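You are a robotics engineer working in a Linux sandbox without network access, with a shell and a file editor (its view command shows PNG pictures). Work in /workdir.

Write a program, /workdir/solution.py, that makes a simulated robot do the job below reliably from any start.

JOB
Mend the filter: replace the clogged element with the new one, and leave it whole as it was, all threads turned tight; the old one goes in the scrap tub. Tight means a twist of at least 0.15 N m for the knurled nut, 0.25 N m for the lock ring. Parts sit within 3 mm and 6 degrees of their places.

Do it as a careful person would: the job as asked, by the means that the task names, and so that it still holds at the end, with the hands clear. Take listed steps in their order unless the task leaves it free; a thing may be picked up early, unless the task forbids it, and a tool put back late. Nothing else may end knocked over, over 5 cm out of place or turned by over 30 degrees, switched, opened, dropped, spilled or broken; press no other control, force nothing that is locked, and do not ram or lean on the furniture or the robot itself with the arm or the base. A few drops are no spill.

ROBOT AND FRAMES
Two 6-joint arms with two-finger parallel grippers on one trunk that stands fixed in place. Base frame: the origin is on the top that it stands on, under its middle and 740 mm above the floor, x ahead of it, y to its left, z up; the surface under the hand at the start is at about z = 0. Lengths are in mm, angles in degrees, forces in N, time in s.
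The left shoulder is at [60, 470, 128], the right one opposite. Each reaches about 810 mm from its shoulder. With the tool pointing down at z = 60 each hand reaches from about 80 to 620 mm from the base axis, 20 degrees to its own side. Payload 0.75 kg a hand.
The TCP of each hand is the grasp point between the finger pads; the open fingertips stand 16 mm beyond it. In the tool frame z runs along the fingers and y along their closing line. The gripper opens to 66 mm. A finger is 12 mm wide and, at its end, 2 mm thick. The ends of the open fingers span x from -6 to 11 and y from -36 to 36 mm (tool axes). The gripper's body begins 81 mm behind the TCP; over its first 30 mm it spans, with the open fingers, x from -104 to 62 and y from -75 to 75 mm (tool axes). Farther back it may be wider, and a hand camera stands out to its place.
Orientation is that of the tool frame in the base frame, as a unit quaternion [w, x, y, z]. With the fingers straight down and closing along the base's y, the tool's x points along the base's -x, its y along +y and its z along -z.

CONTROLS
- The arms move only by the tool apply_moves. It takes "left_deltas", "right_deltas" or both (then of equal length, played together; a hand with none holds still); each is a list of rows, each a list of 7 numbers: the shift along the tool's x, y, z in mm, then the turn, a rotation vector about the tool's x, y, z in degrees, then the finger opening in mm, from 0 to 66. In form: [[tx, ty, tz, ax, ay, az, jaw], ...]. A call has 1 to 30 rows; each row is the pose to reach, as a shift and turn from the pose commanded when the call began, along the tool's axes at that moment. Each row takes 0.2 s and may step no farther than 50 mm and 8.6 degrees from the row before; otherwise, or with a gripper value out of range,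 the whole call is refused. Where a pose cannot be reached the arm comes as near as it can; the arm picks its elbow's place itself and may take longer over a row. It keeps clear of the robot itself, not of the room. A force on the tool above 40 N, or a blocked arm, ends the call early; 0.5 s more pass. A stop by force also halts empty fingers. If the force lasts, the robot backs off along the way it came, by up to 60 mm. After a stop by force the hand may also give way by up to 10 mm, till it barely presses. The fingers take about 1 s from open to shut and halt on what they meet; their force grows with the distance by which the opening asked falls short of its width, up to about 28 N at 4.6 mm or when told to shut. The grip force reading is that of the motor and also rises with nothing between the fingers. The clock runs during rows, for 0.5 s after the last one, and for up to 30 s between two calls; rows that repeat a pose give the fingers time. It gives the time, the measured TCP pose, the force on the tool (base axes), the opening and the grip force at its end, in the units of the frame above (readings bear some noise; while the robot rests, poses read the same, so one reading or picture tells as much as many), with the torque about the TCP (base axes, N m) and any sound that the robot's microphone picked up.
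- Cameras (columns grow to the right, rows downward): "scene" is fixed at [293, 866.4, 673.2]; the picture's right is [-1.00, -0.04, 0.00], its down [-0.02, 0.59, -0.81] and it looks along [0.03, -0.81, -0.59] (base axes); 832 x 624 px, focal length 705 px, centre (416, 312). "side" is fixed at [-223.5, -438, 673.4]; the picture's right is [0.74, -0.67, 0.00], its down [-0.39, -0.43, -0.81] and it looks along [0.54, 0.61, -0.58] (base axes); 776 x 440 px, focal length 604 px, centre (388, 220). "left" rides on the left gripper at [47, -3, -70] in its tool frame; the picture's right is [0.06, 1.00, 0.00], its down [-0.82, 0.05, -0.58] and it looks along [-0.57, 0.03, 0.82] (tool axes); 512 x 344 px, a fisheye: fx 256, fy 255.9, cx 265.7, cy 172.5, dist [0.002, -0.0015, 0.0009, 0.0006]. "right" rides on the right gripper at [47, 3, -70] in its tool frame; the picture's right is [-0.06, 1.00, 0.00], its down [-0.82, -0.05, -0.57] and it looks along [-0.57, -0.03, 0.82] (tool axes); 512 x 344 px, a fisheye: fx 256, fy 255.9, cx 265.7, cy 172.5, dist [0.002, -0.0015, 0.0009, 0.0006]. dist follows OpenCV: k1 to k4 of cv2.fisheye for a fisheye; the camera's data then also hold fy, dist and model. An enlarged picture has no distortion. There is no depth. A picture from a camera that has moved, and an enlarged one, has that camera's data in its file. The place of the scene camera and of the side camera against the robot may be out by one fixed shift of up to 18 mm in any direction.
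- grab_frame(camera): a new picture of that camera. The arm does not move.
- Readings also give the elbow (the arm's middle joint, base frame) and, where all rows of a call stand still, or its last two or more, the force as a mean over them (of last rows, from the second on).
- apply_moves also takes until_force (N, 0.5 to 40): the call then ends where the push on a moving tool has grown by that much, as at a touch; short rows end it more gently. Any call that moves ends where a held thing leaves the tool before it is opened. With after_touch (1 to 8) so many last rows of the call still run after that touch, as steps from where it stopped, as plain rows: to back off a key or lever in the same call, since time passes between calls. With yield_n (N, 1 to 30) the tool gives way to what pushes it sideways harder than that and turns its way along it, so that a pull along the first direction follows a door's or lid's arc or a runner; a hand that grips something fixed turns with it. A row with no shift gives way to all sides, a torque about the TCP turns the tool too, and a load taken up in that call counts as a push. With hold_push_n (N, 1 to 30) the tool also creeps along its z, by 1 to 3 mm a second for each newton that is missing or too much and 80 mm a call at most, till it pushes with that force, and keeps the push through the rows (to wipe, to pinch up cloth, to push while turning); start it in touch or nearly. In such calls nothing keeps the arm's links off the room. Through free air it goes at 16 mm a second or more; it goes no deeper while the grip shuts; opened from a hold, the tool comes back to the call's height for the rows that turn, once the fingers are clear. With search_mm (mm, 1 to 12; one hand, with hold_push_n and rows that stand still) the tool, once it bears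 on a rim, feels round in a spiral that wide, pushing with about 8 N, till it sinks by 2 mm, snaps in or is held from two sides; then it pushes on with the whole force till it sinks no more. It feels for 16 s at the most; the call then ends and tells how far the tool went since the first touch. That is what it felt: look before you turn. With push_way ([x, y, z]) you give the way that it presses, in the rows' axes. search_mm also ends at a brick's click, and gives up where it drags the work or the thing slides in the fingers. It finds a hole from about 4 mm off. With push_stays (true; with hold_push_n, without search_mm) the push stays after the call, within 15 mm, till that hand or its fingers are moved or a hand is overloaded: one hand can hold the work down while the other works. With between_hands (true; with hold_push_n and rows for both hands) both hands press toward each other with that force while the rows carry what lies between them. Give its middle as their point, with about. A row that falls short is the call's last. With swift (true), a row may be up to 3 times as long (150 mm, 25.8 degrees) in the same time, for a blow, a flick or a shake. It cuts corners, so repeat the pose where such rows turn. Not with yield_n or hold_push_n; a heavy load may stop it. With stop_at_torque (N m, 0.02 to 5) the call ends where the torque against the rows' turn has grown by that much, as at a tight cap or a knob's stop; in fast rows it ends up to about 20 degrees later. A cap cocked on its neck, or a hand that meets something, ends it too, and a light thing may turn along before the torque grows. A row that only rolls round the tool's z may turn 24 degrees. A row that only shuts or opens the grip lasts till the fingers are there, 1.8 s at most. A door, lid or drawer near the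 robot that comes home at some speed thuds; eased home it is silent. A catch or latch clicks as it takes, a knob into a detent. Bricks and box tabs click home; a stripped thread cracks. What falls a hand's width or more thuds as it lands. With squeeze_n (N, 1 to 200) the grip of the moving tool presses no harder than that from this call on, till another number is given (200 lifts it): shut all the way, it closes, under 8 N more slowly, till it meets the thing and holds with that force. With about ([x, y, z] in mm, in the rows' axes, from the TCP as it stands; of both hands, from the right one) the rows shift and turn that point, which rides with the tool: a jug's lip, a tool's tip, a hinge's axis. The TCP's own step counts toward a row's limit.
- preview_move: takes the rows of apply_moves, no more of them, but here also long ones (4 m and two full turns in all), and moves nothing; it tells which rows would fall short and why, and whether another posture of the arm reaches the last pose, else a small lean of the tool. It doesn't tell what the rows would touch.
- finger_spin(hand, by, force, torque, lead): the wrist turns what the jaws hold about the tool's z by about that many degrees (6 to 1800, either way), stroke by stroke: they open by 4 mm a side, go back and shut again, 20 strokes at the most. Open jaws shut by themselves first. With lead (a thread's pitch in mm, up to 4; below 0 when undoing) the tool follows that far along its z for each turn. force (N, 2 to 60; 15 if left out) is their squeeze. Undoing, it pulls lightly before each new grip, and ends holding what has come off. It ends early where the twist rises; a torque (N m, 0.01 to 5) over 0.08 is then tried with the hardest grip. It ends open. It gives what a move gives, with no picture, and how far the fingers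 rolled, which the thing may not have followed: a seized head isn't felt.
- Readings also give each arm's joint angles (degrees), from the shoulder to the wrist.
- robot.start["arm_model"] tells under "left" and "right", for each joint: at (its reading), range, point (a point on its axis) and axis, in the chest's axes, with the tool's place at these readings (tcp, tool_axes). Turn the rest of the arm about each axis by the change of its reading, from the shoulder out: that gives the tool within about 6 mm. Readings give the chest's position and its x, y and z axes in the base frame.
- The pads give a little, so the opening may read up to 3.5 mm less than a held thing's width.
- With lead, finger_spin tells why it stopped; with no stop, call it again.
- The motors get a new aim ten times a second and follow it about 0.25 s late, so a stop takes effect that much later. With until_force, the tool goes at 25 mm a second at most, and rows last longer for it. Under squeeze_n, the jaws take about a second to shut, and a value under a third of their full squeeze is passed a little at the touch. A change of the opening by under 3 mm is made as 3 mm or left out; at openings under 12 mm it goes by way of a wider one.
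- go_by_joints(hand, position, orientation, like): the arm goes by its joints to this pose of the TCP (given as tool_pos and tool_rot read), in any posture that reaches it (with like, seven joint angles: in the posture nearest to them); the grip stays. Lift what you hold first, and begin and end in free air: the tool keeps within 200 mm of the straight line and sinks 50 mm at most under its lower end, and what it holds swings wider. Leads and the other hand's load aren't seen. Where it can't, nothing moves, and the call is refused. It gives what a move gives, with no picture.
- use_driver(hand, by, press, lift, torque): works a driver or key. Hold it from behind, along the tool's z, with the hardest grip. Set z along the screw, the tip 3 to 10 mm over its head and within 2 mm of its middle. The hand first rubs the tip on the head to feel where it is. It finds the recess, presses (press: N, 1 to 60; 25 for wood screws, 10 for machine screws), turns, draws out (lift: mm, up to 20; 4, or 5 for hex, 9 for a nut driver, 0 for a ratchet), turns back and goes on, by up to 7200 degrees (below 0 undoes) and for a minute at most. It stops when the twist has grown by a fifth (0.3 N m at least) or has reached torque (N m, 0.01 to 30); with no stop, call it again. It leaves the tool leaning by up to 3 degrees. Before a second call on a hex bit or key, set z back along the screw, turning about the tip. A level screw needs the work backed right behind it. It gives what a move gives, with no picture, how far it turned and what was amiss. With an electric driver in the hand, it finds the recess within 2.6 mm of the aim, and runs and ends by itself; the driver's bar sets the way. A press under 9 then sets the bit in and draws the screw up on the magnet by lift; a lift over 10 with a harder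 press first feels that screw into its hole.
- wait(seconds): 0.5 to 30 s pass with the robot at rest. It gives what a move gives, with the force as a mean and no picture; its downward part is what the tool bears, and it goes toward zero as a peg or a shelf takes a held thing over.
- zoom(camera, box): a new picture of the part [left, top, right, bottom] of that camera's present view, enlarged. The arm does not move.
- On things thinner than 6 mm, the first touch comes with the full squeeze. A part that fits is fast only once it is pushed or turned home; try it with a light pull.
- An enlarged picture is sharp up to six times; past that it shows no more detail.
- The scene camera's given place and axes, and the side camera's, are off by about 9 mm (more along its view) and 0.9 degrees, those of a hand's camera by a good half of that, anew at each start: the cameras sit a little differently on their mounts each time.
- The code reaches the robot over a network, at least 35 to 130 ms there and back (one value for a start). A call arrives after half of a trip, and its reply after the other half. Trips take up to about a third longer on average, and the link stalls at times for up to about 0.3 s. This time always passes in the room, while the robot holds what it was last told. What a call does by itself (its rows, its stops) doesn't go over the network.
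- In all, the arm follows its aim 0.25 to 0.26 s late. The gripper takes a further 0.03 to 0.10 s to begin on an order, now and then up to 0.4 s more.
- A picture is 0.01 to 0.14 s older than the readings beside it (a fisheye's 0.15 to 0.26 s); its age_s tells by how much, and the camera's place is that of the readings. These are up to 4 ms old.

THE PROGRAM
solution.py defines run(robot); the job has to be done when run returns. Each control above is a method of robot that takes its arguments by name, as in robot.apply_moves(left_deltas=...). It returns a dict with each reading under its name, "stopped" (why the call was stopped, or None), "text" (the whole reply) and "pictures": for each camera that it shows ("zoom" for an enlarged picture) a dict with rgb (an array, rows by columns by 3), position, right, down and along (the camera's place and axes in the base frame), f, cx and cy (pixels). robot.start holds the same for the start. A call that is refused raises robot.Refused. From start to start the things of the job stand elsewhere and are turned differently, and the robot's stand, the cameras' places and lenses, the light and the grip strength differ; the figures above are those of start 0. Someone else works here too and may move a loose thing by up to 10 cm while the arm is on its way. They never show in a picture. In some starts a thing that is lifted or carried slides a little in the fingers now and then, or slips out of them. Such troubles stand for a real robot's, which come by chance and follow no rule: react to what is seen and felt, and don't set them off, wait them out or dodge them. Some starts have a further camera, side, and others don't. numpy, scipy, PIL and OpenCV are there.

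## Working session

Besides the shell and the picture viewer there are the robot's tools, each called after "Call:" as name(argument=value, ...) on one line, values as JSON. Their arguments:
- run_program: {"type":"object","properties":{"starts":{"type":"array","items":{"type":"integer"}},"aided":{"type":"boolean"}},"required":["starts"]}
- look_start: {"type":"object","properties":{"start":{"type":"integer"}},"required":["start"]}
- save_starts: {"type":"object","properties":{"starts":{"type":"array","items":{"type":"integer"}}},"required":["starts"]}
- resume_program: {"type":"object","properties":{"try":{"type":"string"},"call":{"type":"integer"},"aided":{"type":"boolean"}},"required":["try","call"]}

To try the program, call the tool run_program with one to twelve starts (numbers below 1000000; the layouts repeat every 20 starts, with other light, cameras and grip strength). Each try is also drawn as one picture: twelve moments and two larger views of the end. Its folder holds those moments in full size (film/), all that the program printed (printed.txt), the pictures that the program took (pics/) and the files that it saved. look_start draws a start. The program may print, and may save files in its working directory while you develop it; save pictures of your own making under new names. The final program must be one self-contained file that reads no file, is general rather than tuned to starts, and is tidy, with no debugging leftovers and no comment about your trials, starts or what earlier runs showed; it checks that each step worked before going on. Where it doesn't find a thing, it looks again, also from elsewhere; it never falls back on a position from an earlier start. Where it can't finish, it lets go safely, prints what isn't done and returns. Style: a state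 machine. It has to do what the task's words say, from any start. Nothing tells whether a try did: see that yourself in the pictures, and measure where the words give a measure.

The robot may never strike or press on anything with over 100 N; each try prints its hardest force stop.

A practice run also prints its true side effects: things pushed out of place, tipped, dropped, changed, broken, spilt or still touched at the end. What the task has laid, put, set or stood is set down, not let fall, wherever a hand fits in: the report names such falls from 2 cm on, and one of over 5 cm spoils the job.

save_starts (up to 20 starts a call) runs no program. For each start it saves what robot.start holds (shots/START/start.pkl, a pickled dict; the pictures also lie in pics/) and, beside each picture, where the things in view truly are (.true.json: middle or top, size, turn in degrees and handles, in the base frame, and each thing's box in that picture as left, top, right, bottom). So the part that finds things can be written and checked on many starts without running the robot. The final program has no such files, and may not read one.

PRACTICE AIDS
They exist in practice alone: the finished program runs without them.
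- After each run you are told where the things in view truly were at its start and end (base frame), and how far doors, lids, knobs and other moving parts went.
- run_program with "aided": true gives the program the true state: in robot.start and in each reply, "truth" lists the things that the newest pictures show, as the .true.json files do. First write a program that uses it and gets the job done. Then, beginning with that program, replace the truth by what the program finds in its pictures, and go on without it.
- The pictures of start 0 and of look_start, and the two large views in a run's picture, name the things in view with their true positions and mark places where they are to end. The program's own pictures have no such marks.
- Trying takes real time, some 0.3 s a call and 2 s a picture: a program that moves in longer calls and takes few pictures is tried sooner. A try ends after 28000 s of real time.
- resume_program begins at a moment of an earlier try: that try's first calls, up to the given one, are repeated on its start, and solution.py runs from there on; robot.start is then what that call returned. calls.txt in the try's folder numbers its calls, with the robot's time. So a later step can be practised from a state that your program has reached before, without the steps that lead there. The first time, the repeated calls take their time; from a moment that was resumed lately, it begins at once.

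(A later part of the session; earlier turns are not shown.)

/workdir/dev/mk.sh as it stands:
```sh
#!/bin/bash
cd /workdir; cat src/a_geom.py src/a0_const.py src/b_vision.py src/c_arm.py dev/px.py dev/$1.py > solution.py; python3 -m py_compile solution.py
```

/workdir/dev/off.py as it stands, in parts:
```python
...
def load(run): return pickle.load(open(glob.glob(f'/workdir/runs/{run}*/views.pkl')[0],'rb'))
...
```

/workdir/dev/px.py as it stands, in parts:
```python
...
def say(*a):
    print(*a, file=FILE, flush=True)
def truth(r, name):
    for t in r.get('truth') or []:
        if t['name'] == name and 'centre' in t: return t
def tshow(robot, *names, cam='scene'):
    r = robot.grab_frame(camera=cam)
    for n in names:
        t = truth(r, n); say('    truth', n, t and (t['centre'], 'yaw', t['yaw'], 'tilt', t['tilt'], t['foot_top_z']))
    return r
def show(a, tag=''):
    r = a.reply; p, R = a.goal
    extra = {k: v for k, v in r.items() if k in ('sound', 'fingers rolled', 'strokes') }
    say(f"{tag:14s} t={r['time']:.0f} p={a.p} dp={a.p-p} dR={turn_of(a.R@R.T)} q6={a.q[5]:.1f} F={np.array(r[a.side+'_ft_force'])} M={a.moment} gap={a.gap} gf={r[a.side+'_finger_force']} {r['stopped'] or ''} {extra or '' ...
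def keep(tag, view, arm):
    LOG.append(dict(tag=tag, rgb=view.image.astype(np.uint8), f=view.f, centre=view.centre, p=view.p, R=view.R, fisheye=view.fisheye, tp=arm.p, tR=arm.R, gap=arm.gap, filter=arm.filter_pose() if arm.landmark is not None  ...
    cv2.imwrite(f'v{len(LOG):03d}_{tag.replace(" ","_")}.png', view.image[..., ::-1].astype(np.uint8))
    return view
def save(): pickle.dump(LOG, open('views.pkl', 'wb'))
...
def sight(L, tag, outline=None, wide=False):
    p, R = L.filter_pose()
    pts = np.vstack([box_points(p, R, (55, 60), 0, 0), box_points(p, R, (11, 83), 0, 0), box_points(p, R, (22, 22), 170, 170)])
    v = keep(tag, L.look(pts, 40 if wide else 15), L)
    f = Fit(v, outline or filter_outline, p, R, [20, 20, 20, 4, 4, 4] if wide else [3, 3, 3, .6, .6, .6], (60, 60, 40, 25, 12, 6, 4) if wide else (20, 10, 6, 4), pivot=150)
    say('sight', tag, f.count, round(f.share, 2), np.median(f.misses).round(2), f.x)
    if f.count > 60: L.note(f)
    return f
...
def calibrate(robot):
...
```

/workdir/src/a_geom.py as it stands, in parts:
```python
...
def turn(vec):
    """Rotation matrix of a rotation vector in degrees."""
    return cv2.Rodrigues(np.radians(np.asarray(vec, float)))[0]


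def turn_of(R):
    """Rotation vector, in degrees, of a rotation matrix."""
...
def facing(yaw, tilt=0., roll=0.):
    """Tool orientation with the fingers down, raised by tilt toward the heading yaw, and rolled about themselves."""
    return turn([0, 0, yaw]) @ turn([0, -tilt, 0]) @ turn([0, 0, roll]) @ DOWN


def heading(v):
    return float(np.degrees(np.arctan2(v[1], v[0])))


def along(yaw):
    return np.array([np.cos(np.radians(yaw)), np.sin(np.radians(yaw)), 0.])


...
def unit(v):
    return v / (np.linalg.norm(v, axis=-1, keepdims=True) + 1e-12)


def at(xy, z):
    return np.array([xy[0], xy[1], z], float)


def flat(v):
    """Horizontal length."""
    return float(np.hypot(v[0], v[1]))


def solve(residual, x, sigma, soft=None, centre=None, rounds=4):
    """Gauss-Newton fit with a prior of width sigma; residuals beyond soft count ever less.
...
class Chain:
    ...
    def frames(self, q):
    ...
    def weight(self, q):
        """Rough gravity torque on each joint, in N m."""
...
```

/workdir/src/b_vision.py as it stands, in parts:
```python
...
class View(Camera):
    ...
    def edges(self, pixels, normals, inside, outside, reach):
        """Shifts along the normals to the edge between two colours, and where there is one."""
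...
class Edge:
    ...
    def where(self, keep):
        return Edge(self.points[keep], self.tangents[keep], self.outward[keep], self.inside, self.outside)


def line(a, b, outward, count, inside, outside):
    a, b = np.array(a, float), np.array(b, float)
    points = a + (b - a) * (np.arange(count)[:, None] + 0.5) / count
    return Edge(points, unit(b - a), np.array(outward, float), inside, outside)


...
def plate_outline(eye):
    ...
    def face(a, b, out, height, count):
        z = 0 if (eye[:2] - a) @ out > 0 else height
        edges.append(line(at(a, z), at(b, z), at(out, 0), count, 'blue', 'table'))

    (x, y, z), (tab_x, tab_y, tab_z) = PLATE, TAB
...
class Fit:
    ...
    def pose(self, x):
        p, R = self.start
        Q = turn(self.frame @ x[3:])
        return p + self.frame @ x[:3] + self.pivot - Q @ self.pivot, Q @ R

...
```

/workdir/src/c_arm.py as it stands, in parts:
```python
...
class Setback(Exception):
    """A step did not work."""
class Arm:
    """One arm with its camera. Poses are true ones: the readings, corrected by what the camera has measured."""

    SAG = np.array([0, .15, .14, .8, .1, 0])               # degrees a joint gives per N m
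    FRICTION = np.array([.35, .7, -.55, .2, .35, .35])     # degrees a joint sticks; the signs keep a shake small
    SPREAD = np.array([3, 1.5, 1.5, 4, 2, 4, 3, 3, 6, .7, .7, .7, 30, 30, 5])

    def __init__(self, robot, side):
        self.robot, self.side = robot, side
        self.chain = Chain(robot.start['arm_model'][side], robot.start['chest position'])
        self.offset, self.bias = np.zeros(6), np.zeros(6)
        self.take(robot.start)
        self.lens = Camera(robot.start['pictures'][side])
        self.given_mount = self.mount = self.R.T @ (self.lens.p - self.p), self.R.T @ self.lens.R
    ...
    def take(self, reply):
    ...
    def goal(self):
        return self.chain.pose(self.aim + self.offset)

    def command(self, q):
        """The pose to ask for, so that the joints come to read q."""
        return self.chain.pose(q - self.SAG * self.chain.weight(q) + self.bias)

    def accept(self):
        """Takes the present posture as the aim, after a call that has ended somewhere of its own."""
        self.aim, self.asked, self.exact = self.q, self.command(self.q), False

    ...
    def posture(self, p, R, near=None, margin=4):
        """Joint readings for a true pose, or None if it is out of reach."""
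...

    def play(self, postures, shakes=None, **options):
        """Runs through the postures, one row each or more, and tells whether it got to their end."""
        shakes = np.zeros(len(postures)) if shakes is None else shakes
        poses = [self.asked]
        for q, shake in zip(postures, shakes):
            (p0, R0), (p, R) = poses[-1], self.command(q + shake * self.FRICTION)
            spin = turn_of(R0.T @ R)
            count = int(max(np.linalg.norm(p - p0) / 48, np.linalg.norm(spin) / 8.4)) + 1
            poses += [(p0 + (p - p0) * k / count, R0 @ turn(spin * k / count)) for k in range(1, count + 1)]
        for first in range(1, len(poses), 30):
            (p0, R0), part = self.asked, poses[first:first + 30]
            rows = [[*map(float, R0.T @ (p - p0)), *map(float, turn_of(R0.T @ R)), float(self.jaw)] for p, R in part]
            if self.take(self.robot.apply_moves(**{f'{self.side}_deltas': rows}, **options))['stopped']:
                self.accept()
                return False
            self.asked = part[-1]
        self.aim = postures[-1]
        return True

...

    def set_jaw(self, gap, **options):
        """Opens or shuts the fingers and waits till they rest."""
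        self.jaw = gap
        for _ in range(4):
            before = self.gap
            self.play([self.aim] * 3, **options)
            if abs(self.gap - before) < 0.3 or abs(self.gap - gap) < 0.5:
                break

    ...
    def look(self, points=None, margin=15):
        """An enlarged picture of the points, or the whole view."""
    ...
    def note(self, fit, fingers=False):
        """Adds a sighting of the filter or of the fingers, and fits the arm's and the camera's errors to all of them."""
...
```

View /tmp/m.png

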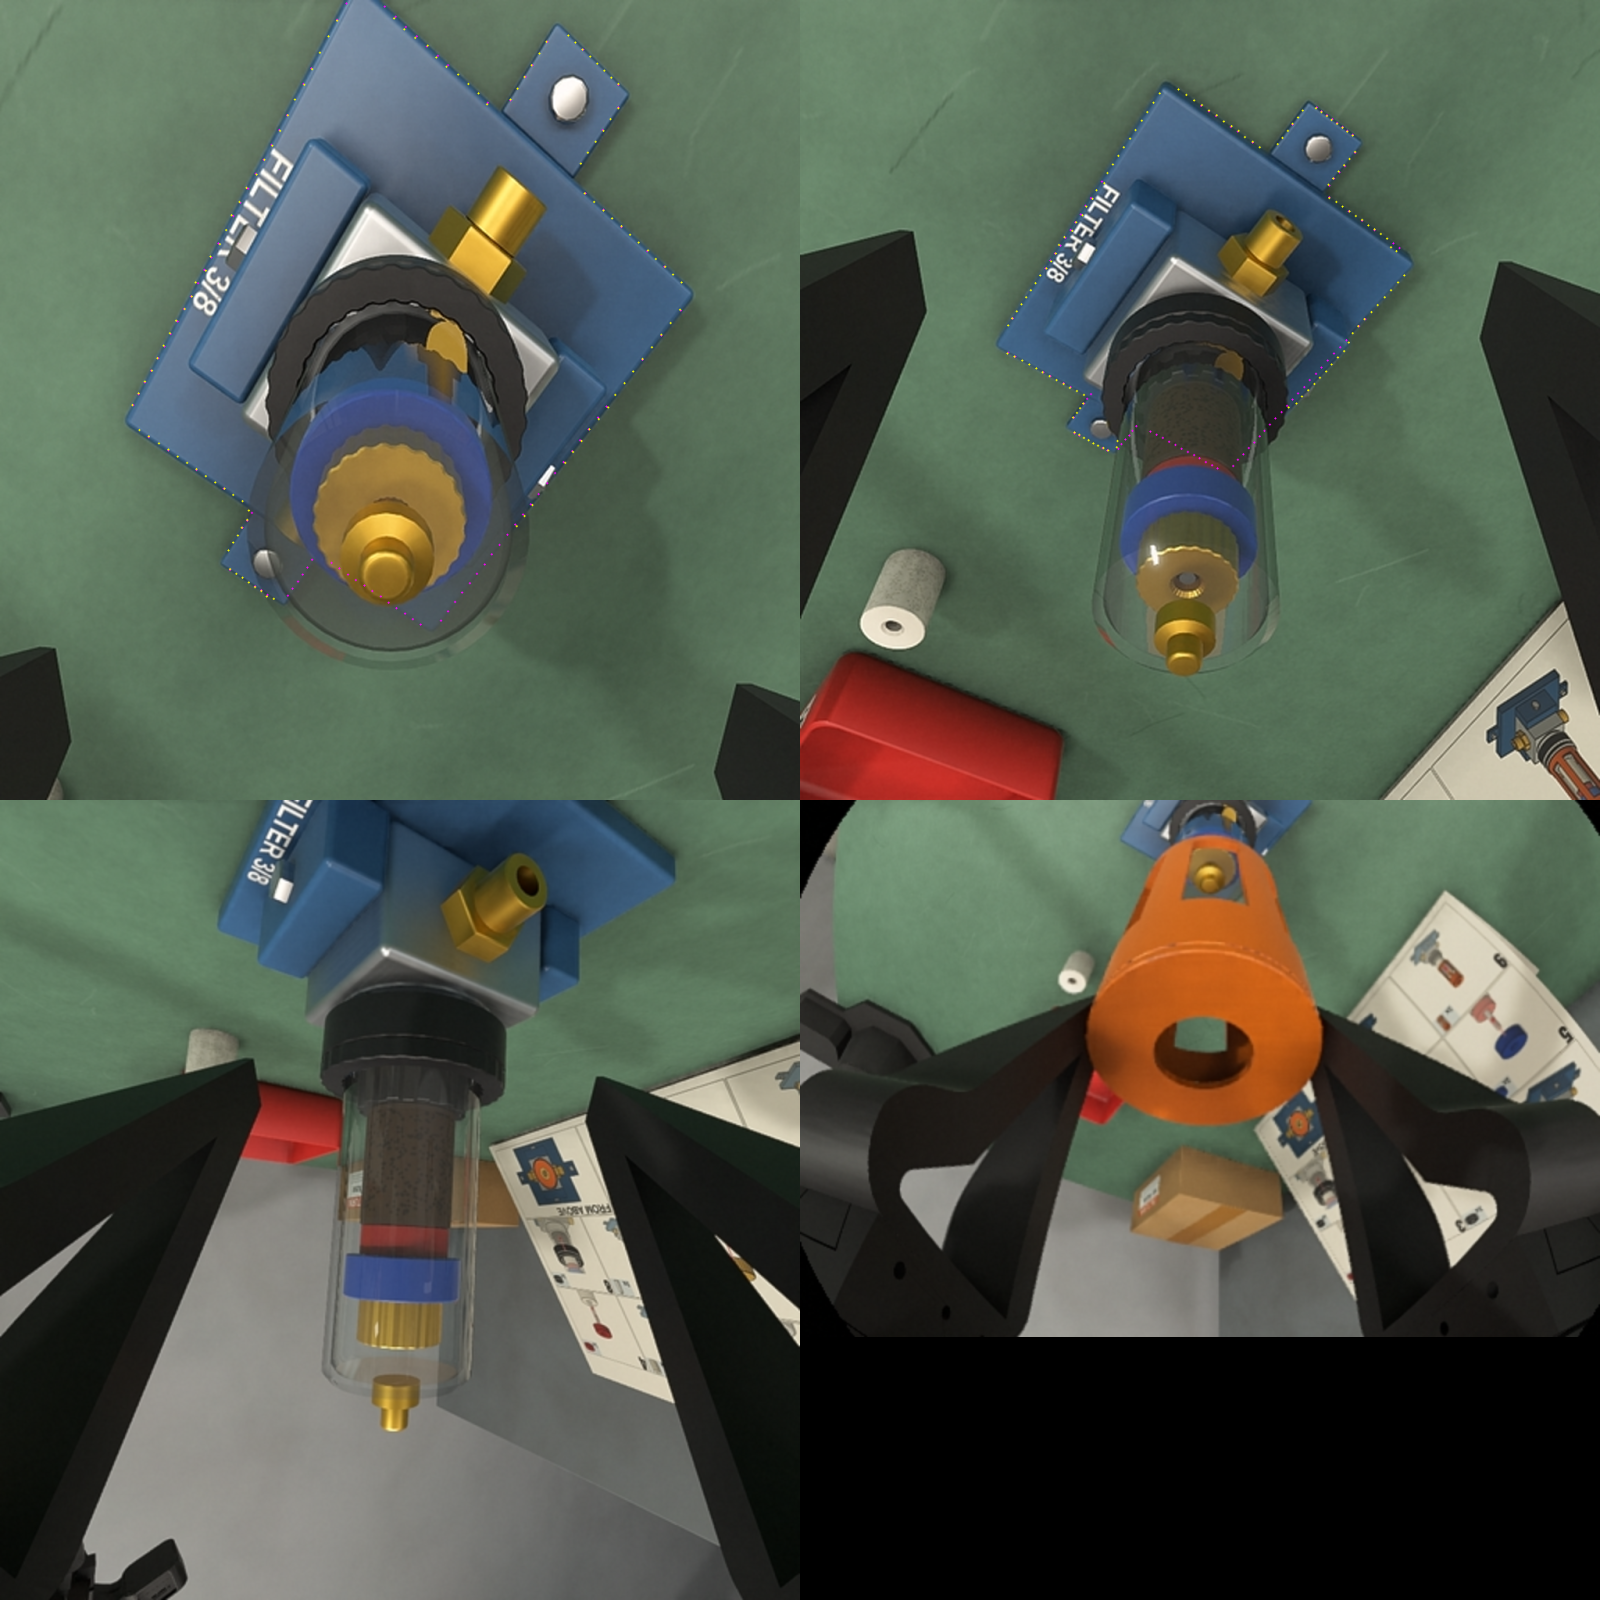

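```bash
cd /workdir && python3 - <<'E'
s=open('src/b_vision.py').read()
s=s.replace('''        edges.append(line(at(a, z), at(b, z), at(out, 0), count, 'blue', 'table'))
''','''        edge = line(at(a, z), at(b, z), at(out, 0), count, 'blue', 'table')
        sight = np.abs(edge.points[:, None] + unit(eye - edge.points)[:, None] * np.arange(5, 200, 5)[:, None])
        hidden = (sight < [48, 32, 33]).all(2) | (sight < [32, 32, 53]).all(2) | (sight < [24, 24, 170]).all(2)
        edges.append(edge.where(~hidden.any(1)))
''')
open('src/b_vision.py','w').write(s)
s=open('src/c_arm.py').read()
a=s.index('    def play('); b=s.index('    def set_jaw')
s=s[:a]+'''    def friction(self):
        return self.STICK + self.STICK_UNDER_LOAD * np.abs(self.chain.weight(self.aim))

    def play(self, postures, **options):
        """Runs through the postures, one row each or more, and tells whether it got to their end."""
        poses = [self.asked]
        for q in postures:
            (p0, R0), (p, R) = poses[-1], self.command(q)
            spin = turn_of(R0.T @ R)
            count = int(max(np.linalg.norm(p - p0) / 48, np.linalg.norm(spin) / 8.4)) + 1
            poses += [(p0 + (p - p0) * k / count, R0 @ turn(spin * k / count)) for k in range(1, count + 1)]
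        for first in range(1, len(poses), 30):
            (p0, R0), part = self.asked, poses[first:first + 30]
            rows = [[*map(float, R0.T @ (p - p0)), *map(float, turn_of(R0.T @ R)), float(self.jaw)] for p, R in part]
            if self.take(self.robot.apply_moves(**{f'{self.side}_deltas': rows}, **options))['stopped']:
                self.accept()
                return False
            self.asked = part[-1]
        return True

    def follow(self, poses, **options):
        """Moves through true poses; each joint is led by as much as its friction holds it back."""
        postures, q, lead, friction = [], self.aim, np.zeros(6), self.friction()
        for p, R in poses:
            before, q = q, self.posture(p, R, q, margin=1)
            if q is None:
                raise Setback(f'the {self.side} arm cannot reach {np.round(p)}')
            lead = np.clip(lead + (q - before) / 0.1, -1, 1)
            postures.append(q + lead * friction)
        self.aim = q
        return self.play(postures + [postures[-1], q], **options)

    def move(self, p, R=None, step=25., **options):
        """Moves in a straight line, by about step mm a row."""
        p0, R0 = self.goal
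        end = self.posture(p, R0 if R is None else R)
        if end is None:
            raise Setback(f'the {self.side} arm cannot reach {np.round(p)}')
        count = int(max(np.linalg.norm(p - p0) / step, np.abs(end - self.aim).max() / 6)) + 1
        shares = np.arange(1, count + 1) / count
        if step > 10 and count > 2:
            shares = np.arange(1, count + 3) / (count + 2)
            shares -= 0.1 * np.sin(2 * np.pi * shares)
        poses = [(p0 + (p - p0) * s, self.chain.pose(self.aim + (end - self.aim) * s + self.offset)[1]) for s in shares]
        return self.follow(poses, **options)

    def settle(self, across=0.6, height=1.0, point=np.zeros(3)):
        """In free air, nudges the joints through their friction till a point of the tool is at its goal."""
        for _ in range(14):
            (p, R, origins, axes), (goal_p, goal_R) = self.chain.frames(self.q + self.offset), self.goal
            miss, error = goal_p + goal_R @ point - p - R @ point, self.aim - self.q
            if flat(miss) < across and abs(miss[2]) < height and np.abs(error[3:]).max() < 0.6:
                return True
            J = np.radians(np.cross(axes, p + R @ point - origins)).T
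            error[3:] *= np.abs(error[3:]) > 0.4
            error[:3] = np.linalg.solve(J[:, :3].T @ J[:, :3] + np.eye(3), J[:, :3].T @ (miss - J[:, 3:] @ error[3:]))
            error *= np.abs(error) > 0.04
            self.bias = np.clip(self.bias + 0.25 * error, -2, 2)
            self.play([self.aim + np.sign(error) * 1.2 * self.friction() + error, self.aim])
        return False

'''+s[b:]
s=s.replace('''    FRICTION = np.array([.35, .7, -.55, .2, .35, .35])     # degrees a joint sticks; the signs keep a shake small
''','''    STICK = np.array([.35, .17, .3, .2, .36, .35])         # degrees a joint lags by its friction
    STICK_UNDER_LOAD = np.array([0, .074, .07, 0, 0, 0])   # and more per N m
''')
open('src/c_arm.py','w').write(s)
s=open('dev/px.py').read()
s=s.replace("if f.count > 60: L.note(f)","if f.count > 40: L.note(f)")
s+='''
_settle = Arm.settle
def settle(self, *a, **k):
    t = self.reply['time']; e0 = self.p - self.goal[0]; ok = _settle(self, *a, **k)
    say('   settle', ok, f"{self.reply['time'] - t:.0f}s", e0, self.p - self.goal[0], 'bias', self.bias); return ok
Arm.settle = settle
def guard_off(robot, L, F, yaw):
    R = facing(yaw, 12); X = -R @ [3, 0, 6]
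    L.move(at(F, 200) + X, R); L.move(at(F, 152) + X, R, step=6); L.settle(1, 2)
    L.set_jaw(0, squeeze_n=15); show(L, 'grip')
    L.move(at(F, 262) + X, R, step=8); show(L, 'lifted')
    P = np.array([330, 400, 0.]); R = facing(-15, 12); X = -R @ [3, 0, 6]
    L.move(at(P, 262) + X, R); L.move(at(P, 85) + X); L.move(at(P, 75) + X, step=2); show(L, 'down')
    L.set_jaw(66); L.move(at(P, 230))
def ring_pose(F, yaw, z=65.5, back=0):
    R = facing(yaw, 45)
    return at(F - back * along(yaw), z) - R @ [3, 0, 7], R
def arc(L, F, a, b, z0=65.5, z1=65.5, back=0, step=6, **kw):
    n = int(abs(b - a) / step) + 1
    return L.follow([ring_pose(F, a + (b - a) * k / n, z0 + (z1 - z0) * k / n, back) for k in range(1, n + 1)], **kw)
'''
open('dev/px.py','w').write(s)
E
cat > dev/e8.py <<'E'
def run(robot):
    L, Rt, F, yaw = calibrate(robot)
    guard_off(robot, L, F, yaw)
    a, b = yaw - 55, yaw + 55
    L.move(at(F - 110 * along(a), 220), facing(a, 10))
    L.move(*ring_pose(F, a, 100, 70)); L.move(*ring_pose(F, a, back=45)); L.settle(1, 1.5)
    keep('ring', L.look(), L)
    z = 65.5
    for k in range(12):
        L.move(*ring_pose(F, a, z), step=6); show(L, 'in'); L.settle(1.2, 1.5)
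        L.set_jaw(0, squeeze_n=25); show(L, 'grip')
        if k == 0:
            for j in range(5): arc(L, F, a + 3 * j, a + 3 * j + 3, z, z, step=1.5); show(L, f'  {j}')
            arc(L, F, a + 15, b, z, z)
        else: arc(L, F, a, b, z, z)
        show(L, f'stroke {k}')
        r = tshow(robot, 'lock ring', 'clear filter bowl', cam='left')
        L.move(*ring_pose(F, b, z + 4), step=2); show(L, 'pull'); tshow(robot, 'lock ring', cam='left')
        L.move(*ring_pose(F, b, z), step=2)
        L.set_jaw(66); show(L, 'open')
        t = truth(r, 'lock ring'); z = t['centre'][2] + 1.5
        L.move(*ring_pose(F, b, z, 25), step=8)
        arc(L, F, b, a, z, z, 25); show(L, 'back')
    keep('ring', L.look(), L)
    save()
E
dev/mk.sh e8
```

```text
(no output)
```

Call:
run_program(starts=[4], aided=true)

```text
start 4: the program ran to its end; ended at 526 s after 273 calls; force stops 23, the hardest at 69 N; side effects: none; picture: runs/013_start4/film.png
truly, at the start (base frame, mm): swirl vane middle [320.0, 50.0, 76.0], turned -90.0 degrees; new element middle [292.0, -149.0, 18.0], turned -142.0 degrees; end seal middle [320.0, 50.0, 122.0], turned -90.0 degrees; baffle disc middle [320.0, 50.0, 133.0], turned -90.0 degrees; clear filter bowl middle [320.0, 50.0, 120.0], turned -90.0 degrees; lock ring middle [320.0, 50.0, 64.0], turned -90.0 degrees; bowl guard middle [320.0, 50.0, 121.0], turned -90.0 degrees; clogged element middle [320.0, 50.0, 100.0], turned -90.0 degrees; scrap tub top [350.0, -280.0, 4.0], turned -90.0 degrees; scrap tub middle [350.0, -280.0, 23.0], turned -90.0 degrees
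truly, at the end (base frame, mm): swirl vane middle [320.0, 50.0, 76.0], turned -90.0 degrees; new element middle [292.0, -149.0, 18.0], turned -142.0 degrees; end seal middle [320.0, 50.0, 122.0], turned -90.0 degrees; baffle disc middle [320.0, 50.0, 133.0], turned -90.0 degrees; clear filter bowl middle [320.0, 50.0, 120.0], turned -83.0 degrees; knurled nut middle [320.0, 50.0, 145.0], turned -90.0 degrees; lock ring middle [320.0, 50.0, 67.0], turned 71.0 degrees; bowl guard middle [331.0, 398.0, 46.0], turned -47.0 degrees; clogged element middle [320.0, 50.0, 100.0], turned -90.0 degrees; scrap tub top [350.0, -280.0, 4.0], turned -90.0 degrees; leaflet middle [669.0, -45.0, 133.0], turned -77.0 degrees; scrap tub middle [350.0, -280.0, 23.0], turned -90.0 degrees
```

```bash
cd /workdir && d=$(ls -d runs/* | tail -1); cut -c1-210 $d/log.txt | grep -v -e '^open' -e 'filter bowl' | head -110
```

```text
sight first 151 1.0 0.12 [-2.9  -2.09 -4.19 -0.34  1.27 -3.25]
sight second 180 0.99 0.15 [ 4.17  3.9  -0.22  0.18 -0.47 -0.08]
sight third 187 0.98 0.23 [-0.8  -0.17 -0.14 -0.11  0.43 -0.08]
fingers 72 0.9 0.17 [ 0.57 -0.07  3.86] [-0.04  0.13  0.17]
sight oblique 155 0.9 0.22 [-0.02 -0.53 -0.28 -0.05 -0.1   0.01]
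sight tilted 76 0.96 0.2 [ 0.69 -0.81  0.87  0.55  0.57  0.26]
sight work 163 0.96 0.21 [ 0.1  -0.27 -0.31  0.06  0.06  0.03]
errors [ 0.4  -0.21  0.36 -1.49 -0.76  3.3   1.86  1.45 -4.8  -0.35  0.36 -0.11  1.59  1.92  0.08]
   settle True 0s [-0.64  0.67  0.11] [-0.64  0.67  0.11] bias [0. 0. 0. 0. 0. 0.]
grip           t=64 p=[322.14  51.36 158.7 ] dp=[-0.33  0.88  0.2 ] dR=[ 0.27  0.02 -0.13] q6=-3.7 F=[ 0.6 -0.5 -0.9] M=[ 0.2  -0.11  0.03] gap=50.5 gf=12.4  
lifted         t=67 p=[321.73  52.12 270.94] dp=[-0.75  1.63  2.45] dR=[-0.    0.05  0.12] q6=-3.5 F=[-4.4  6.4 -3.7] M=[-0.06 -0.02 -0.03] gap=50.5 gf=12.4  
down           t=77 p=[332.39 399.61  83.58] dp=[0.76 0.04 2.09] dR=[-0.   -0.26 -0.09] q6=-4.1 F=[1.2 0.5 2.7] M=[-0.12  0.01 -0.05] gap=50.5 gf=12.8  
   settle True 0s [0.22 0.02 0.33] [0.22 0.02 0.33] bias [0. 0. 0. 0. 0. 0.]
in             t=94 p=[323.08  53.17  73.7 ] dp=[ 0.38 -1.35  1.13] dR=[-0.15 -0.26  0.4 ] q6=-107.0 F=[ 0.6 -1.3 -0.4] M=[ 0.   -0.09  0.06] gap=65.7 gf=0.1  
   settle True 3s [ 0.38 -1.35  1.13] [-0.43  0.78 -0.2 ] bias [ 0.    0.11 -0.04 -0.11  0.13  0.  ]
grip           t=100 p=[322.78  54.99  72.58] dp=[0.07 0.47 0.01] dR=[-0.02  0.01  0.01] q6=-107.3 F=[ 0.4  0.3 -0.3] M=[-0.06 -0.09  0.15] gap=58.0 gf=22.8  
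  0            t=101 p=[322.63  55.09  72.57] dp=[0.06 0.52 0.  ] dR=[ 0.06 -0.01 -0.13] q6=-106.0 F=[ 2.1 -1.3 -1.2] M=[ 0.12  0.09 -0.14] gap=58.0 gf=22.4  
  1            t=103 p=[322.36  55.19  72.58] dp=[-0.06  0.57  0.01] dR=[0.05 0.07 0.11] q6=-104.7 F=[0.5 0.5 0.6] M=[ 0.07  0.19 -0.07] gap=58.0 gf=22.1  
  2            t=104 p=[322.24  55.17  72.61] dp=[-0.04  0.51  0.03] dR=[ 0.22  0.04 -0.06] q6=-103.2 F=[-0.6  1.5  0.1] M=[ 0.06  0.1  -0.07] gap=58.0 gf=22.1  
  3            t=106 p=[322.11  55.25  72.53] dp=[-0.03  0.56 -0.04] dR=[ 0.24  0.03 -0.08] q6=-101.9 F=[2.3 0.5 1.1] M=[ 0.13  0.09 -0.08] gap=58.0 gf=22.6  
  4            t=108 p=[321.96  55.23  72.55] dp=[-0.04  0.52 -0.02] dR=[ 0.06  0.05 -0.27] q6=-100.9 F=[1.1 2.5 2.7] M=[ 0.11 -0.03 -0.16] gap=58.0 gf=22.8  
stroke 0       t=110 p=[319.86  54.69  72.78] dp=[1.1  2.61 0.21] dR=[ -0.51  -0.12 -54.49] q6=-4.7 F=[ 2.6 -3.4 -0.1] M=[-0.03  0.2  -0.07] gap=58.0 gf=22.3  
    truth lock ring ([320.0, 50.0, 65.0], 'yaw', -35.0, 'tilt', 0, [55.0, 74.0])
pull           t=112 p=[319.83  54.86  73.  ] dp=[ 1.07  2.78 -3.57] dR=[ -0.39   0.39 -53.9 ] q6=1.4 F=[ 5.3 -8.5 -1.1] M=[-0.06  0.45 -0.09] gap=58.0 gf=22.4  
    truth lock ring ([320.0, 50.0, 65.0], 'yaw', -34.0, 'tilt', 0, [55.0, 74.0])
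back           t=118 p=[304.48  76.93  76.34] dp=[-28.09  -0.56   2.77] dR=[-0.6  -0.42 54.87] q6=-0.8 F=[-1.4  1.2  0.2] M=[0.05 0.08 0.01] gap=65.9 gf=0.1  
in             t=120 p=[318.55  53.95  73.91] dp=[-4.15 -0.57  0.34] dR=[-0.52 -0.28 55.11] q6=0.2 F=[ 1.7 -0.5 -1.8] M=[-0.07 -0.05 -0.06] gap=65.9 gf=0.0  
   settle True 8s [-4.15 -0.57  0.34] [0. 0. 0.] bias [ 2.    2.    1.11  2.    2.   -2.  ]
grip           t=131 p=[330.45  67.92 235.62] dp=[ 1.04  0.17 -3.43] dR=[-0.14  0.44 -0.43] q6=38.4 F=[ 0.2 -2.  -0.2] M=[ 0.03 -0.08  0.  ] gap=0.0 gf=17.3  
stroke 1       t=135 p=[342.17  45.81 175.9 ] dp=[0. 0. 0.] dR=[0. 0. 0.] q6=-77.9 F=[ 3.4 -4.   1.7] M=[ 0.01 -0.02 -0.01] gap=0.0 gf=0.1 stopped in row 17 (left hand): the force on the tool passed its limit a
    truth lock ring ([320.0, 50.0, 65.0], 'yaw', -29.0, 'tilt', 0, [55.0, 74.0])
pull           t=144 p=[357.76  59.24 168.18] dp=[0. 0. 0.] dR=[0. 0. 0.] q6=46.6 F=[0.5 0.  1.7] M=[-0.01  0.17  0.04] gap=0.0 gf=0.0 stopped in row 9 (left hand): the force on the tool passed its limit at 40 
    truth lock ring ([320.0, 50.0, 65.0], 'yaw', -29.0, 'tilt', 0, [55.0, 74.0])
back           t=161 p=[308.55  70.69  68.46] dp=[-24.01  -6.8   -5.11] dR=[-1.03  0.02 56.57] q6=63.8 F=[ 2.4 -4.5 -2.2] M=[0.   0.02 0.09] gap=65.8 gf=0.0  
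in             t=163 p=[322.84  52.63  68.35] dp=[ 0.14 -1.89 -5.22] dR=[-0.64  0.26 57.14] q6=23.3 F=[ 0.3  1.2 -1.6] M=[-0.09  0.05 -0.01] gap=65.8 gf=0.0  
   settle True 13s [ 0.14 -1.89 -5.22] [0. 0. 0.] bias [ 2. -2.  2.  2. -2. -2.]
grip           t=179 p=[417.34  97.27 338.77] dp=[-1.09 -0.1  -0.63] dR=[ 0.35  0.3  -0.11] q6=50.9 F=[ 1.7 -3.5  0.1] M=[ 0.04 -0.07 -0.06] gap=0.0 gf=2.1  
stroke 2       t=188 p=[348.79  91.98  59.71] dp=[0. 0. 0.] dR=[0. 0. 0.] q6=97.0 F=[ 0.4 -0.7  1.3] M=[-0.26  0.02 -0.06] gap=0.0 gf=1.6 stopped in row 6 (left hand): the force on the tool passed its limit at 
    truth lock ring ([320.0, 50.0, 65.0], 'yaw', -36.0, 'tilt', 0, [55.0, 74.0])
pull           t=192 p=[343.22  98.67  59.23] dp=[0. 0. 0.] dR=[0. 0. 0.] q6=100.4 F=[-0.6  1.6  1.7] M=[-0.23 -0.04 -0.08] gap=0.0 gf=1.7 stopped in row 18 (left hand): the force on the tool passed its limit a
    truth lock ring ([320.0, 50.0, 65.0], 'yaw', -36.0, 'tilt', 0, [55.0, 74.0])
back           t=204 p=[327.7  137.33  61.64] dp=[0. 0. 0.] dR=[0. 0. 0.] q6=103.2 F=[-7.   9.1  4.6] M=[-1.03 -0.4  -0.76] gap=63.7 gf=0.1 stopped in row 4 (left hand): the force on the tool passed its limit a
in             t=206 p=[324.66 143.3   66.84] dp=[0. 0. 0.] dR=[0. 0. 0.] q6=86.7 F=[-3.1  2.8  3.6] M=[-0.49 -0.16 -0.41] gap=64.5 gf=0.0 stopped in row 4 (left hand): the force on the tool passed its limit at
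   settle True 0s [0. 0. 0.] [0. 0. 0.] bias [ 2. -2.  2.  2. -2. -2.]
grip           t=209 p=[324.89 142.47  66.04] dp=[ 0.23 -0.84 -0.8 ] dR=[-0.41 -0.28 -0.3 ] q6=87.2 F=[ 0.9 -2.2 -1.2] M=[-0.04  0.05 -0.11] gap=0.0 gf=3.1  
stroke 3       t=215 p=[348.12  77.76  73.95] dp=[29.36 25.69  0.38] dR=[  1.01  -2.76 -52.82] q6=-18.8 F=[ 5.   3.3 -2.6] M=[-0.24  0.12 -0.14] gap=0.0 gf=3.1  
    truth lock ring ([320.0, 50.0, 65.0], 'yaw', -86.0, 'tilt', 0, [55.0, 74.0])
pull           t=217 p=[344.03  78.42  79.25] dp=[25.27 26.34  1.68] dR=[  1.96  -2.19 -53.66] q6=-10.9 F=[ 3.7  7.7 -1.9] M=[-0.05  0.18 -0.2 ] gap=0.0 gf=3.0  
    truth lock ring ([320.0, 50.0, 65.0], 'yaw', -86.0, 'tilt', 0, [55.0, 74.0])
back           t=231 p=[356.23  51.11  95.83] dp=[ 23.67 -26.38  22.26] dR=[ -2.16  -6.21 -52.86] q6=-127.9 F=[-3.   2.3  0.5] M=[ 0.   -0.07  0.1 ] gap=65.7 gf=0.1  
in             t=233 p=[338.21  52.77  84.84] dp=[15.5  -1.74 11.26] dR=[ -1.44  -5.01 -52.16] q6=-128.7 F=[ 9.5 -4.4 -0.5] M=[ 0.14  0.01 -0.1 ] gap=65.9 gf=0.8  
   settle True 11s [15.5  -1.74 11.26] [0. 0. 0.] bias [-2. -2.  2.  2. -2.  2.]
grip           t=247 p=[455.62 189.97  20.73] dp=[-0.37  0.31  1.19] dR=[ 0.1   0.07 -0.61] q6=-111.0 F=[-5.7  2.1 -0.2] M=[-0.06 -0.07  0.04] gap=0.0 gf=16.0  
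stroke 4       t=251 p=[329.78  92.82  58.22] dp=[ 11.01  40.74 -15.35] dR=[ -2.1    1.95 -49.54] q6=-52.4 F=[10.2  2.5 -4.6] M=[0.14 0.06 0.02] gap=0.0 gf=16.3  
    truth lock ring ([320.0, 50.0, 65.0], 'yaw', 10.0, 'tilt', 0, [56.0, 75.0])
pull           t=253 p=[319.54  90.83  63.38] dp=[  0.78  38.75 -14.19] dR=[ -1.84   2.88 -50.85] q6=-27.0 F=[-0.5 11.5  0.7] M=[0.13 0.09 0.  ] gap=0.0 gf=16.0  
    truth lock ring ([320.0, 50.0, 65.0], 'yaw', 20.0, 'tilt', 0, [56.0, 75.0])
back           t=264 p=[343.68  66.77  78.98] dp=[ 11.12 -10.72   5.41] dR=[ -1.14  -0.67 -49.03] q6=-126.9 F=[ 5.3 -1.7 -0.5] M=[ 0.   -0.03  0.2 ] gap=65.9 gf=0.2  
in             t=266 p=[309.87  54.01  75.38] dp=[-12.83  -0.5    1.81] dR=[ -1.47  -0.25 -50.01] q6=-127.2 F=[  6.9 -10.   -1.5] M=[-0.1  -0.07  0.09] gap=65.9 gf=0.3  
   settle False 48s [-12.83  -0.5    1.81] [25.44 24.4   6.41] bias [-2. -2.  2.  2. -2.  2.]
grip           t=319 p=[345.17  84.91  80.9 ] dp=[22.47 30.4   7.33] dR=[  0.43  -0.78 -46.34] q6=-127.0 F=[10.  10.3  1.8] M=[ 0.13 -0.07  0.03] gap=0.6 gf=0.0  
stroke 5       t=324 p=[325.79  90.06  63.37] dp=[  7.02  37.99 -10.2 ] dR=[ -2.51   1.64 -49.82] q6=-41.9 F=[4.9 5.8 0.1] M=[ 0.05 -0.1   0.08] gap=0.0 gf=26.3  
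    truth lock ring ([320.0, 50.0, 65.0], 'yaw', -17.0, 'tilt', 0, [55.0, 74.0])
pull           t=325 p=[317.28  90.76  64.04] dp=[ -1.48  38.68 -13.53] dR=[ -1.78   3.47 -51.2 ] q6=-26.2 F=[ 0.  13.3 -0.2] M=[ 0.3   0.32 -0.06] gap=0.0 gf=25.4  
    truth lock ring ([320.0, 50.0, 65.0], 'yaw', 0.0, 'tilt', 0, [55.0, 74.0])
back           t=334 p=[291.11  94.36  70.07] dp=[-41.46  16.88  -3.5 ] dR=[ 0.35  2.47 55.97] q6=-42.7 F=[-2.4  2.4  1.4] M=[-0.02 -0.04  0.04] gap=65.9 gf=0.1  
in             t=336 p=[304.74  71.26  67.39] dp=[-17.96  16.74  -6.18] dR=[-0.09  2.85 55.96] q6=-39.0 F=[-0.3 -1.5 -2.2] M=[-0.04 -0.07  0.  ] gap=65.9 gf=0.2  
   settle True 6s [-17.96  16.74  -6.18] [0. 0. 0.] bias [-2.  2. -2. -2.  2.  2.]
grip           t=345 p=[457.73 204.57  19.99] dp=[-0.04 -1.13 -0.28] dR=[-0.34 -0.45  0.13] q6=-57.4 F=[ 2.2 -0.9 -0.4] M=[0.02 0.02 0.02] gap=0.0 gf=24.5  
stroke 6       t=347 p=[346.82  94.68  57.07] dp=[0. 0. 0.] dR=[0. 0. 0.] q6=-96.3 F=[-3.2  2.2  1. ] M=[-0.03  0.03  0.09] gap=0.0 gf=0.1 stopped in row 12 (left hand): the force on the tool passed its limit a
    truth lock ring ([320.0, 50.0, 65.0], 'yaw', 34.0, 'tilt', 0, [56.0, 75.0])
pull           t=351 p=[346.66  99.9   65.3 ] dp=[0. 0. 0.] dR=[0. 0. 0.] q6=-11.6 F=[0.9 1.8 4. ] M=[-0.67 -0.11 -0.28] gap=0.0 gf=0.0 stopped in row 17 (left hand): the force on the tool passed its limit at 4
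    truth lock ring ([320.0, 50.0, 65.0], 'yaw', 34.0, 'tilt', 0, [56.0, 75.0])
back           t=359 p=[354.97 135.77  81.29] dp=[0. 0. 0.] dR=[0. 0. 0.] q6=32.0 F=[-3.9  4.5  0.1] M=[-0.02 -0.01  0.04] gap=65.9 gf=0.1 stopped in row 4 (left hand): the force on the tool passed its limit at
in             t=365 p=[323.09  58.22  69.62] dp=[ 0.39  3.7  -3.96] dR=[ 0.07  2.4  -0.97] q6=-107.4 F=[1.8 1.8 0.4] M=[ 0.06 -0.06  0.03] gap=65.9 gf=0.1  
   settle True 13s [ 0.39  3.7  -3.96] [-0.53 -0.23  0.27] bias [-1.74  0.71 -1.3  -2.   -1.12  2.  ]
grip           t=381 p=[322.24  53.37  74.82] dp=[-0.46 -1.14  1.25] dR=[-0.47  0.46 -0.05] q6=-107.3 F=[ 0.5 -0.9 -0.1] M=[ 0.16  0.16 -0.01] gap=57.4 gf=23.0  
stroke 7       t=384 p=[320.54  53.66  75.69] dp=[1.78 1.58 2.12] dR=[ -2.45  -1.11 -54.7 ] q6=-43.8 F=[ 3.4 -0.1 -2.7] M=[ 0.44 -0.22 -0.12] gap=57.4 gf=22.8  
    truth lock ring ([320.0, 50.0, 65.0], 'yaw', 89.0, 'tilt', 0, [56.0, 75.0])
pull           t=385 p=[320.74  53.87  76.24] dp=[ 1.98  1.79 -1.33] dR=[ -2.93   0.01 -53.54] q6=-24.5 F=[ 6.4 -4.2 -7.2] M=[0.08 0.2  0.09] gap=57.5 gf=23.8  
    truth lock ring ([320.0, 50.0, 65.0], 'yaw', 91.0, 'tilt', 0, [56.0, 75.0])
back           t=395 p=[354.94  50.19  73.22] dp=[ 22.38 -27.3   -0.35] dR=[  0.18  -1.38 -52.52] q6=-124.4 F=[ 9.3 -7.  -1.3] M=[0.01 0.08 0.03] gap=65.9 gf=0.1  
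in             t=397 p=[336.16  51.17  69.94] dp=[13.46 -3.34 -3.63] dR=[  0.87  -1.05 -51.95] q6=-125.4 F=[ 1.8  1.1 -2.5] M=[-0.07 -0.03  0.01] gap=65.9 gf=0.1  
   settle True 2s [13.46 -3.34 -3.63] [0. 0. 0.] bias [-2. -2.  2.  2. -2.  2.]
grip           t=402 p=[343.75  65.92  65.  ] dp=[2.58 1.89 1.38] dR=[-0.41  0.05 -0.08] q6=-121.2 F=[-3.7  4.3 -0.6] M=[-0.07 -0.1   0.08] gap=48.3 gf=22.0  
stroke 8       t=403 p=[343.72  81.38  63.69] dp=[0. 0. 0.] dR=[0. 0. 0.] q6=-112.8 F=[-1.1  2.2 -1.2] M=[-0.15 -0.21  0.15] gap=28.8 gf=4.9 stopped in row 4 (left hand): the held thing left the tool; the comma
    truth lock ring ([320.0, 50.0, 65.0], 'yaw', 56.0, 'tilt', 0, [56.0, 75.0])
pull           t=407 p=[352.59 101.53  71.37] dp=[0. 0. 0.] dR=[0. 0. 0.] q6=-29.8 F=[-0.9  1.4 -0.4] M=[-0.04 -0.03 -0.05] gap=0.0 gf=5.1 stopped in row 17 (left hand): the force on the tool passed its limit a
    truth lock ring ([320.0, 50.0, 65.0], 'yaw', 49.0, 'tilt', 0, [56.0, 75.0])
back           t=415 p=[354.51 139.94  88.23] dp=[0. 0. 0.] dR=[0. 0. 0.] q6=34.2 F=[-3.7  4.4  0.7] M=[-0.09 -0.02 -0.01] gap=65.9 gf=0.0 stopped in row 6 (left hand): the force on the tool passed its limit at
in             t=421 p=[327.98  57.04  70.9 ] dp=[ 5.27  2.52 -2.67] dR=[3.19 0.57 1.9 ] q6=-101.4 F=[-0.7  1.7  0.1] M=[ 0.05  0.07 -0.18] gap=65.9 gf=0.0  
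   settle False 14s [ 5.27  2.52 -2.67] [ 4.23  1.52 -1.22] bias [-2. -2.  2.  2. -2. -2.]
grip           t=438 p=[322.87  55.16  71.95] dp=[ 0.17  0.64 -1.63] dR=[ 1.98 -1.3  -1.64] q6=-105.4 F=[-5.6  4.8  1. ] M=[ 0.03  0.21 -0.06] gap=57.5 gf=22.9  
stroke 9       t=443 p=[317.92  52.16  72.3 ] dp=[-0.84  0.08 -1.27] dR=[ 1.47  1.   -3.51] q6=96.0 F=[1.9 1.2 2. ] M=[-0.86 -0.1  -0.13] gap=57.5 gf=22.3  
    truth lock ring ([320.0, 50.0, 66.0], 'yaw', -156.0, 'tilt', 0, [57.0, 76.0])
pull           t=445 p=[318.    52.22  72.51] dp=[-0.76  0.14 -5.06] dR=[ 1.71  1.69 -3.65] q6=94.7 F=[ 2.6 -8.3 -0.1] M=[-0.32  0.03  0.13] gap=57.5 gf=22.3  
    truth lock ring ([320.0, 50.0, 66.0], 'yaw', -156.0, 'tilt', 0, [57.0, 76.0])
back           t=454 p=[340.19  80.09  73.79] dp=[ 7.63  2.6  -0.78] dR=[ 1.99 -2.04 -0.8 ] q6=-107.9 F=[-2.8  1.8 -1.4] M=[-0.05 -0.03  0.  ] gap=65.9 gf=0.1  
in             t=456 p=[327.57  55.83  71.69] dp=[ 4.87  1.31 -2.88] dR=[ 1.99 -1.8  -0.9 ] q6=-105.3 F=[-3.8  2.5 -0.3] M=[-0.03 -0.08  0.01] gap=65.9 gf=0.1  
   settle False 14s [ 4.87  1.31 -2.88] [ 4.92  3.03 -3.01] bias [-2. -2.  2.  2. -2. -2.]
grip           t=473 p=[324.07  57.77  71.15] dp=[ 1.37  3.25 -3.42] dR=[ 2.17 -1.31 -1.56] q6=-105.5 F=[-4.2  5.3  0.6] M=[-0.01 -0.04  0.02] gap=58.0 gf=22.5  
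stroke 10      t=478 p=[315.46  52.39  70.99] dp=[-3.3   0.31 -3.58] dR=[ 2.12  1.43 -4.1 ] q6=95.0 F=[-0.6 -0.3  1.7] M=[-0.39 -0.01 -0.07] gap=58.1 gf=23.1  
    truth lock ring ([320.0, 50.0, 67.0], 'yaw', -31.0, 'tilt', 0, [57.0, 76.0])
pull           t=480 p=[315.52  52.33  71.  ] dp=[-3.23  0.25 -7.57] dR=[ 2.21  1.88 -3.94] q6=94.3 F=[ 2.7 -6.9  0.2] M=[-0.37  0.02  0.12] gap=58.1 gf=23.4  
    truth lock ring ([320.0, 50.0, 67.0], 'yaw', -31.0, 'tilt', 0, [57.0, 76.0])
back           t=489 p=[340.11  79.58  73.78] dp=[ 7.55  2.1  -1.8 ] dR=[ 2.14 -1.75 -1.09] q6=-107.6 F=[-4.1  2.5 -0.1] M=[-0.05 -0.03  0.07] gap=65.9 gf=0.1  
in             t=491 p=[327.9   56.62  73.28] dp=[ 5.2   2.11 -2.3 ] dR=[ 2.1  -1.66 -1.14] q6=-105.0 F=[-1.9  3.  -0.1] M=[-0.04 -0.03  0.  ] gap=65.9 gf=0.0  
   settle False 14s [ 5.2   2.11 -2.3 ] [ 5.54  3.62 -3.01] bias [-2. -2.  2.  2. -2. -2.]
grip           t=508 p=[324.59  58.97  72.54] dp=[ 1.89  4.45 -3.03] dR=[ 2.21 -1.33 -1.83] q6=-105.5 F=[-5.9  5.   0.3] M=[-0.02 -0.01  0.06] gap=57.7 gf=22.4  
stroke 11      t=513 p=[314.7   52.92  72.4 ] dp=[-4.06  0.84 -3.18] dR=[ 1.9   1.69 -3.82] q6=94.9 F=[-2.4  2.   2.6] M=[-0.54  0.12 -0.13] gap=57.7 gf=22.7  
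```

```bash
cd /workdir && d=runs/013_start4; sed -n 48,60p $d/calls.txt | cut -c1-400; python3 - <<'E'
exec(open('/workdir/dev/off.py').read())
class Rb: start=pickle.load(open('shots/4/start.pkl','rb'))
L=Arm(Rb,'left')
for F in ([320,50,0],[270,150,0]):
  F=np.array(F,float); y0=heading(F-L.chain.shoulder)
  for tilt in (45,35,60):
    print(F,tilt)
    for d in (-70,-55,-30,-15,-5,0):
        R=facing(y0+d,tilt); print('  ',d,L.posture(at(F,65.5)-R@[3,0,7],R))
E
```

```text
48 101.2 s apply_moves
49 102.8 s apply_moves
50 104.4 s apply_moves
51 106.0 s apply_moves
52 107.6 s apply_moves
53 110.1 s apply_moves
54 110.2 s grab_frame
55 111.6 s apply_moves
56 111.6 s grab_frame
57 113.0 s apply_moves
58 115.1 s apply_moves
59 116.9 s apply_moves
60 117.7 s apply_moves
[320.  50.   0.] 45
   -70 [  41.31   30.01   88.67   49.5    68.1  -109.29]
   -55 [  42.24   24.03   99.06   55.02   54.62 -103.71]
   -30 [ 47.21  16.13 112.1   64.01  31.06 -92.02]
   -15 [ 52.25  13.23 116.66  64.64  16.26 -78.95]
   -5 [ 56.19  12.33 118.05  45.61   6.96 -50.44]
   0 [ 58.24  12.21 118.23  -0.1    4.6    0.06]
[320.  50.   0.] 35
   -70 [ 44.74  28.43  86.55  38.51  66.11 -99.98]
   -55 [ 45.7   23.44  94.99  40.65  54.36 -89.85]
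   -30 [ 49.85  16.96 105.46  38.26  35.06 -65.87]
   -15 [ 53.75  14.64 109.06  26.57  25.3  -40.54]
   -5 [ 56.71  13.93 110.15  10.25  21.45 -14.95]
   0 [ 58.24  13.84 110.29  -0.02  20.92  -0.02]
[320.  50.   0.] 60
   -70 [  37.18   34.17   90.6    64.09   74.19 -121.44]
   -55 [  37.9    27.33  103.33   74.2    60.5  -122.57]
   -30 [  43.62   18.24  119.65  101.3    38.31 -130.62]
   -15 [  50.13   14.84  125.52  130.86   26.69 -146.17]
   -5 [ 55.45  13.77 127.36 -18.34 -21.86  13.14]
   0 [ 58.24  13.63 127.59   0.03 -21.17  -0.07]
[270. 150.   0.] 45
   -70 [  34.64   13.68  115.96   51.52   64.42 -121.49]
   -55 [  35.27    8.1   124.39   59.16   53.13 -116.38]
   -30 [  41.14   -0.31  135.9    74.29   31.62 -107.6 ]
   -15 [  48.03   -3.78  140.19   86.09   16.53 -103.21]
   -5 [  53.72   -4.93  141.54  102.78    5.78 -108.56]
   0 [ 56.73  -5.08 141.71   0.25  -1.6   -0.29]
[270. 150.   0.] 35
   -70 [  39.09   11.02  114.51   41.23   60.29 -110.63]
   -55 [  39.99    6.33  121.22   45.2    50.06 -100.98]
   -30 [ 45.11  -0.42 130.13  46.84  31.44 -78.39]
   -15 [ 50.4   -3.05 133.35  36.64  20.43 -52.66]
   -5 [ 54.56  -3.9  134.34  15.64  15.35 -21.02]
   0 [ 56.73  -4.   134.47  -0.03  14.58  -0.01]
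[270. 150.   0.] 60
   -70 [  29.34   19.71  117.08   63.72   73.21 -134.87]
   -55 [  29.36   13.6   127.63   75.38   62.46 -135.62]
   -30 [  35.54    4.22  142.61  104.97   44.27 -142.41]
   -15 [  44.46    0.11  148.53  135.01   34.11 -154.89]
   -5 [ 52.43  -1.29 150.47 -16.31 -29.8    9.52]
   0 [ 56.73  -1.48 150.71   0.03 -29.19  -0.06]
```

```bash
cd /workdir && python3 - <<'E'
s=open('src/c_arm.py').read()
s=s.replace('''        for q in postures:
            (p0, R0), (p, R) = poses[-1], self.command(q)''','''        for q in postures:
            (p0, R0), (p, R) = poses[-1], self.command(q)''')
s=s.replace('''            if self.take(self.robot.apply_moves(**{f'{self.side}_deltas': rows}, **options))['stopped']:
                self.accept()
                return False
            self.asked = part[-1]
''','''            stopped = self.take(self.robot.apply_moves(**{f'{self.side}_deltas': rows}, **options))['stopped']
            self.asked = part[-1]
            (p, R), (p1, R1) = self.asked, self.command(self.q)
            if stopped or np.linalg.norm(p - p1) > 35 or np.linalg.norm(turn_of(R.T @ R1)) > 9:
                self.accept()
                return False
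''')
open('src/c_arm.py','w').write(s)
s=open('dev/px.py').read()
s+='''
_take = Arm.take
def take(self, reply):
    odd = [l for l in reply['text'].split('\\n') if not l.startswith(('left_', 'right_', 'time', 'chest'))]
    if odd and reply.get('time'): say('   NOTE', ' | '.join(odd)[:500])
    return _take(self, reply)
Arm.take = take
_play = Arm.play
def play(self, *a, **k):
    ok = _play(self, *a, **k)
    if not ok:
        show(self, 'PLAY FAILED')
        if STRICT[0]: save(); raise SystemExit
    return ok
Arm.play = play
STRICT = [True]
'''
open('dev/px.py','w').write(s)
s=open('dev/e8.py').read()
s=s.replace("a, b = yaw - 55, yaw + 55","a, b = yaw + 20, yaw + 110").replace("range(12)","range(14)").replace("'lock ring', 'clear filter bowl', cam","'lock ring', cam")
open('dev/e8.py','w').write(s)
E
dev/mk.sh e8
```

```text
(no output)
```

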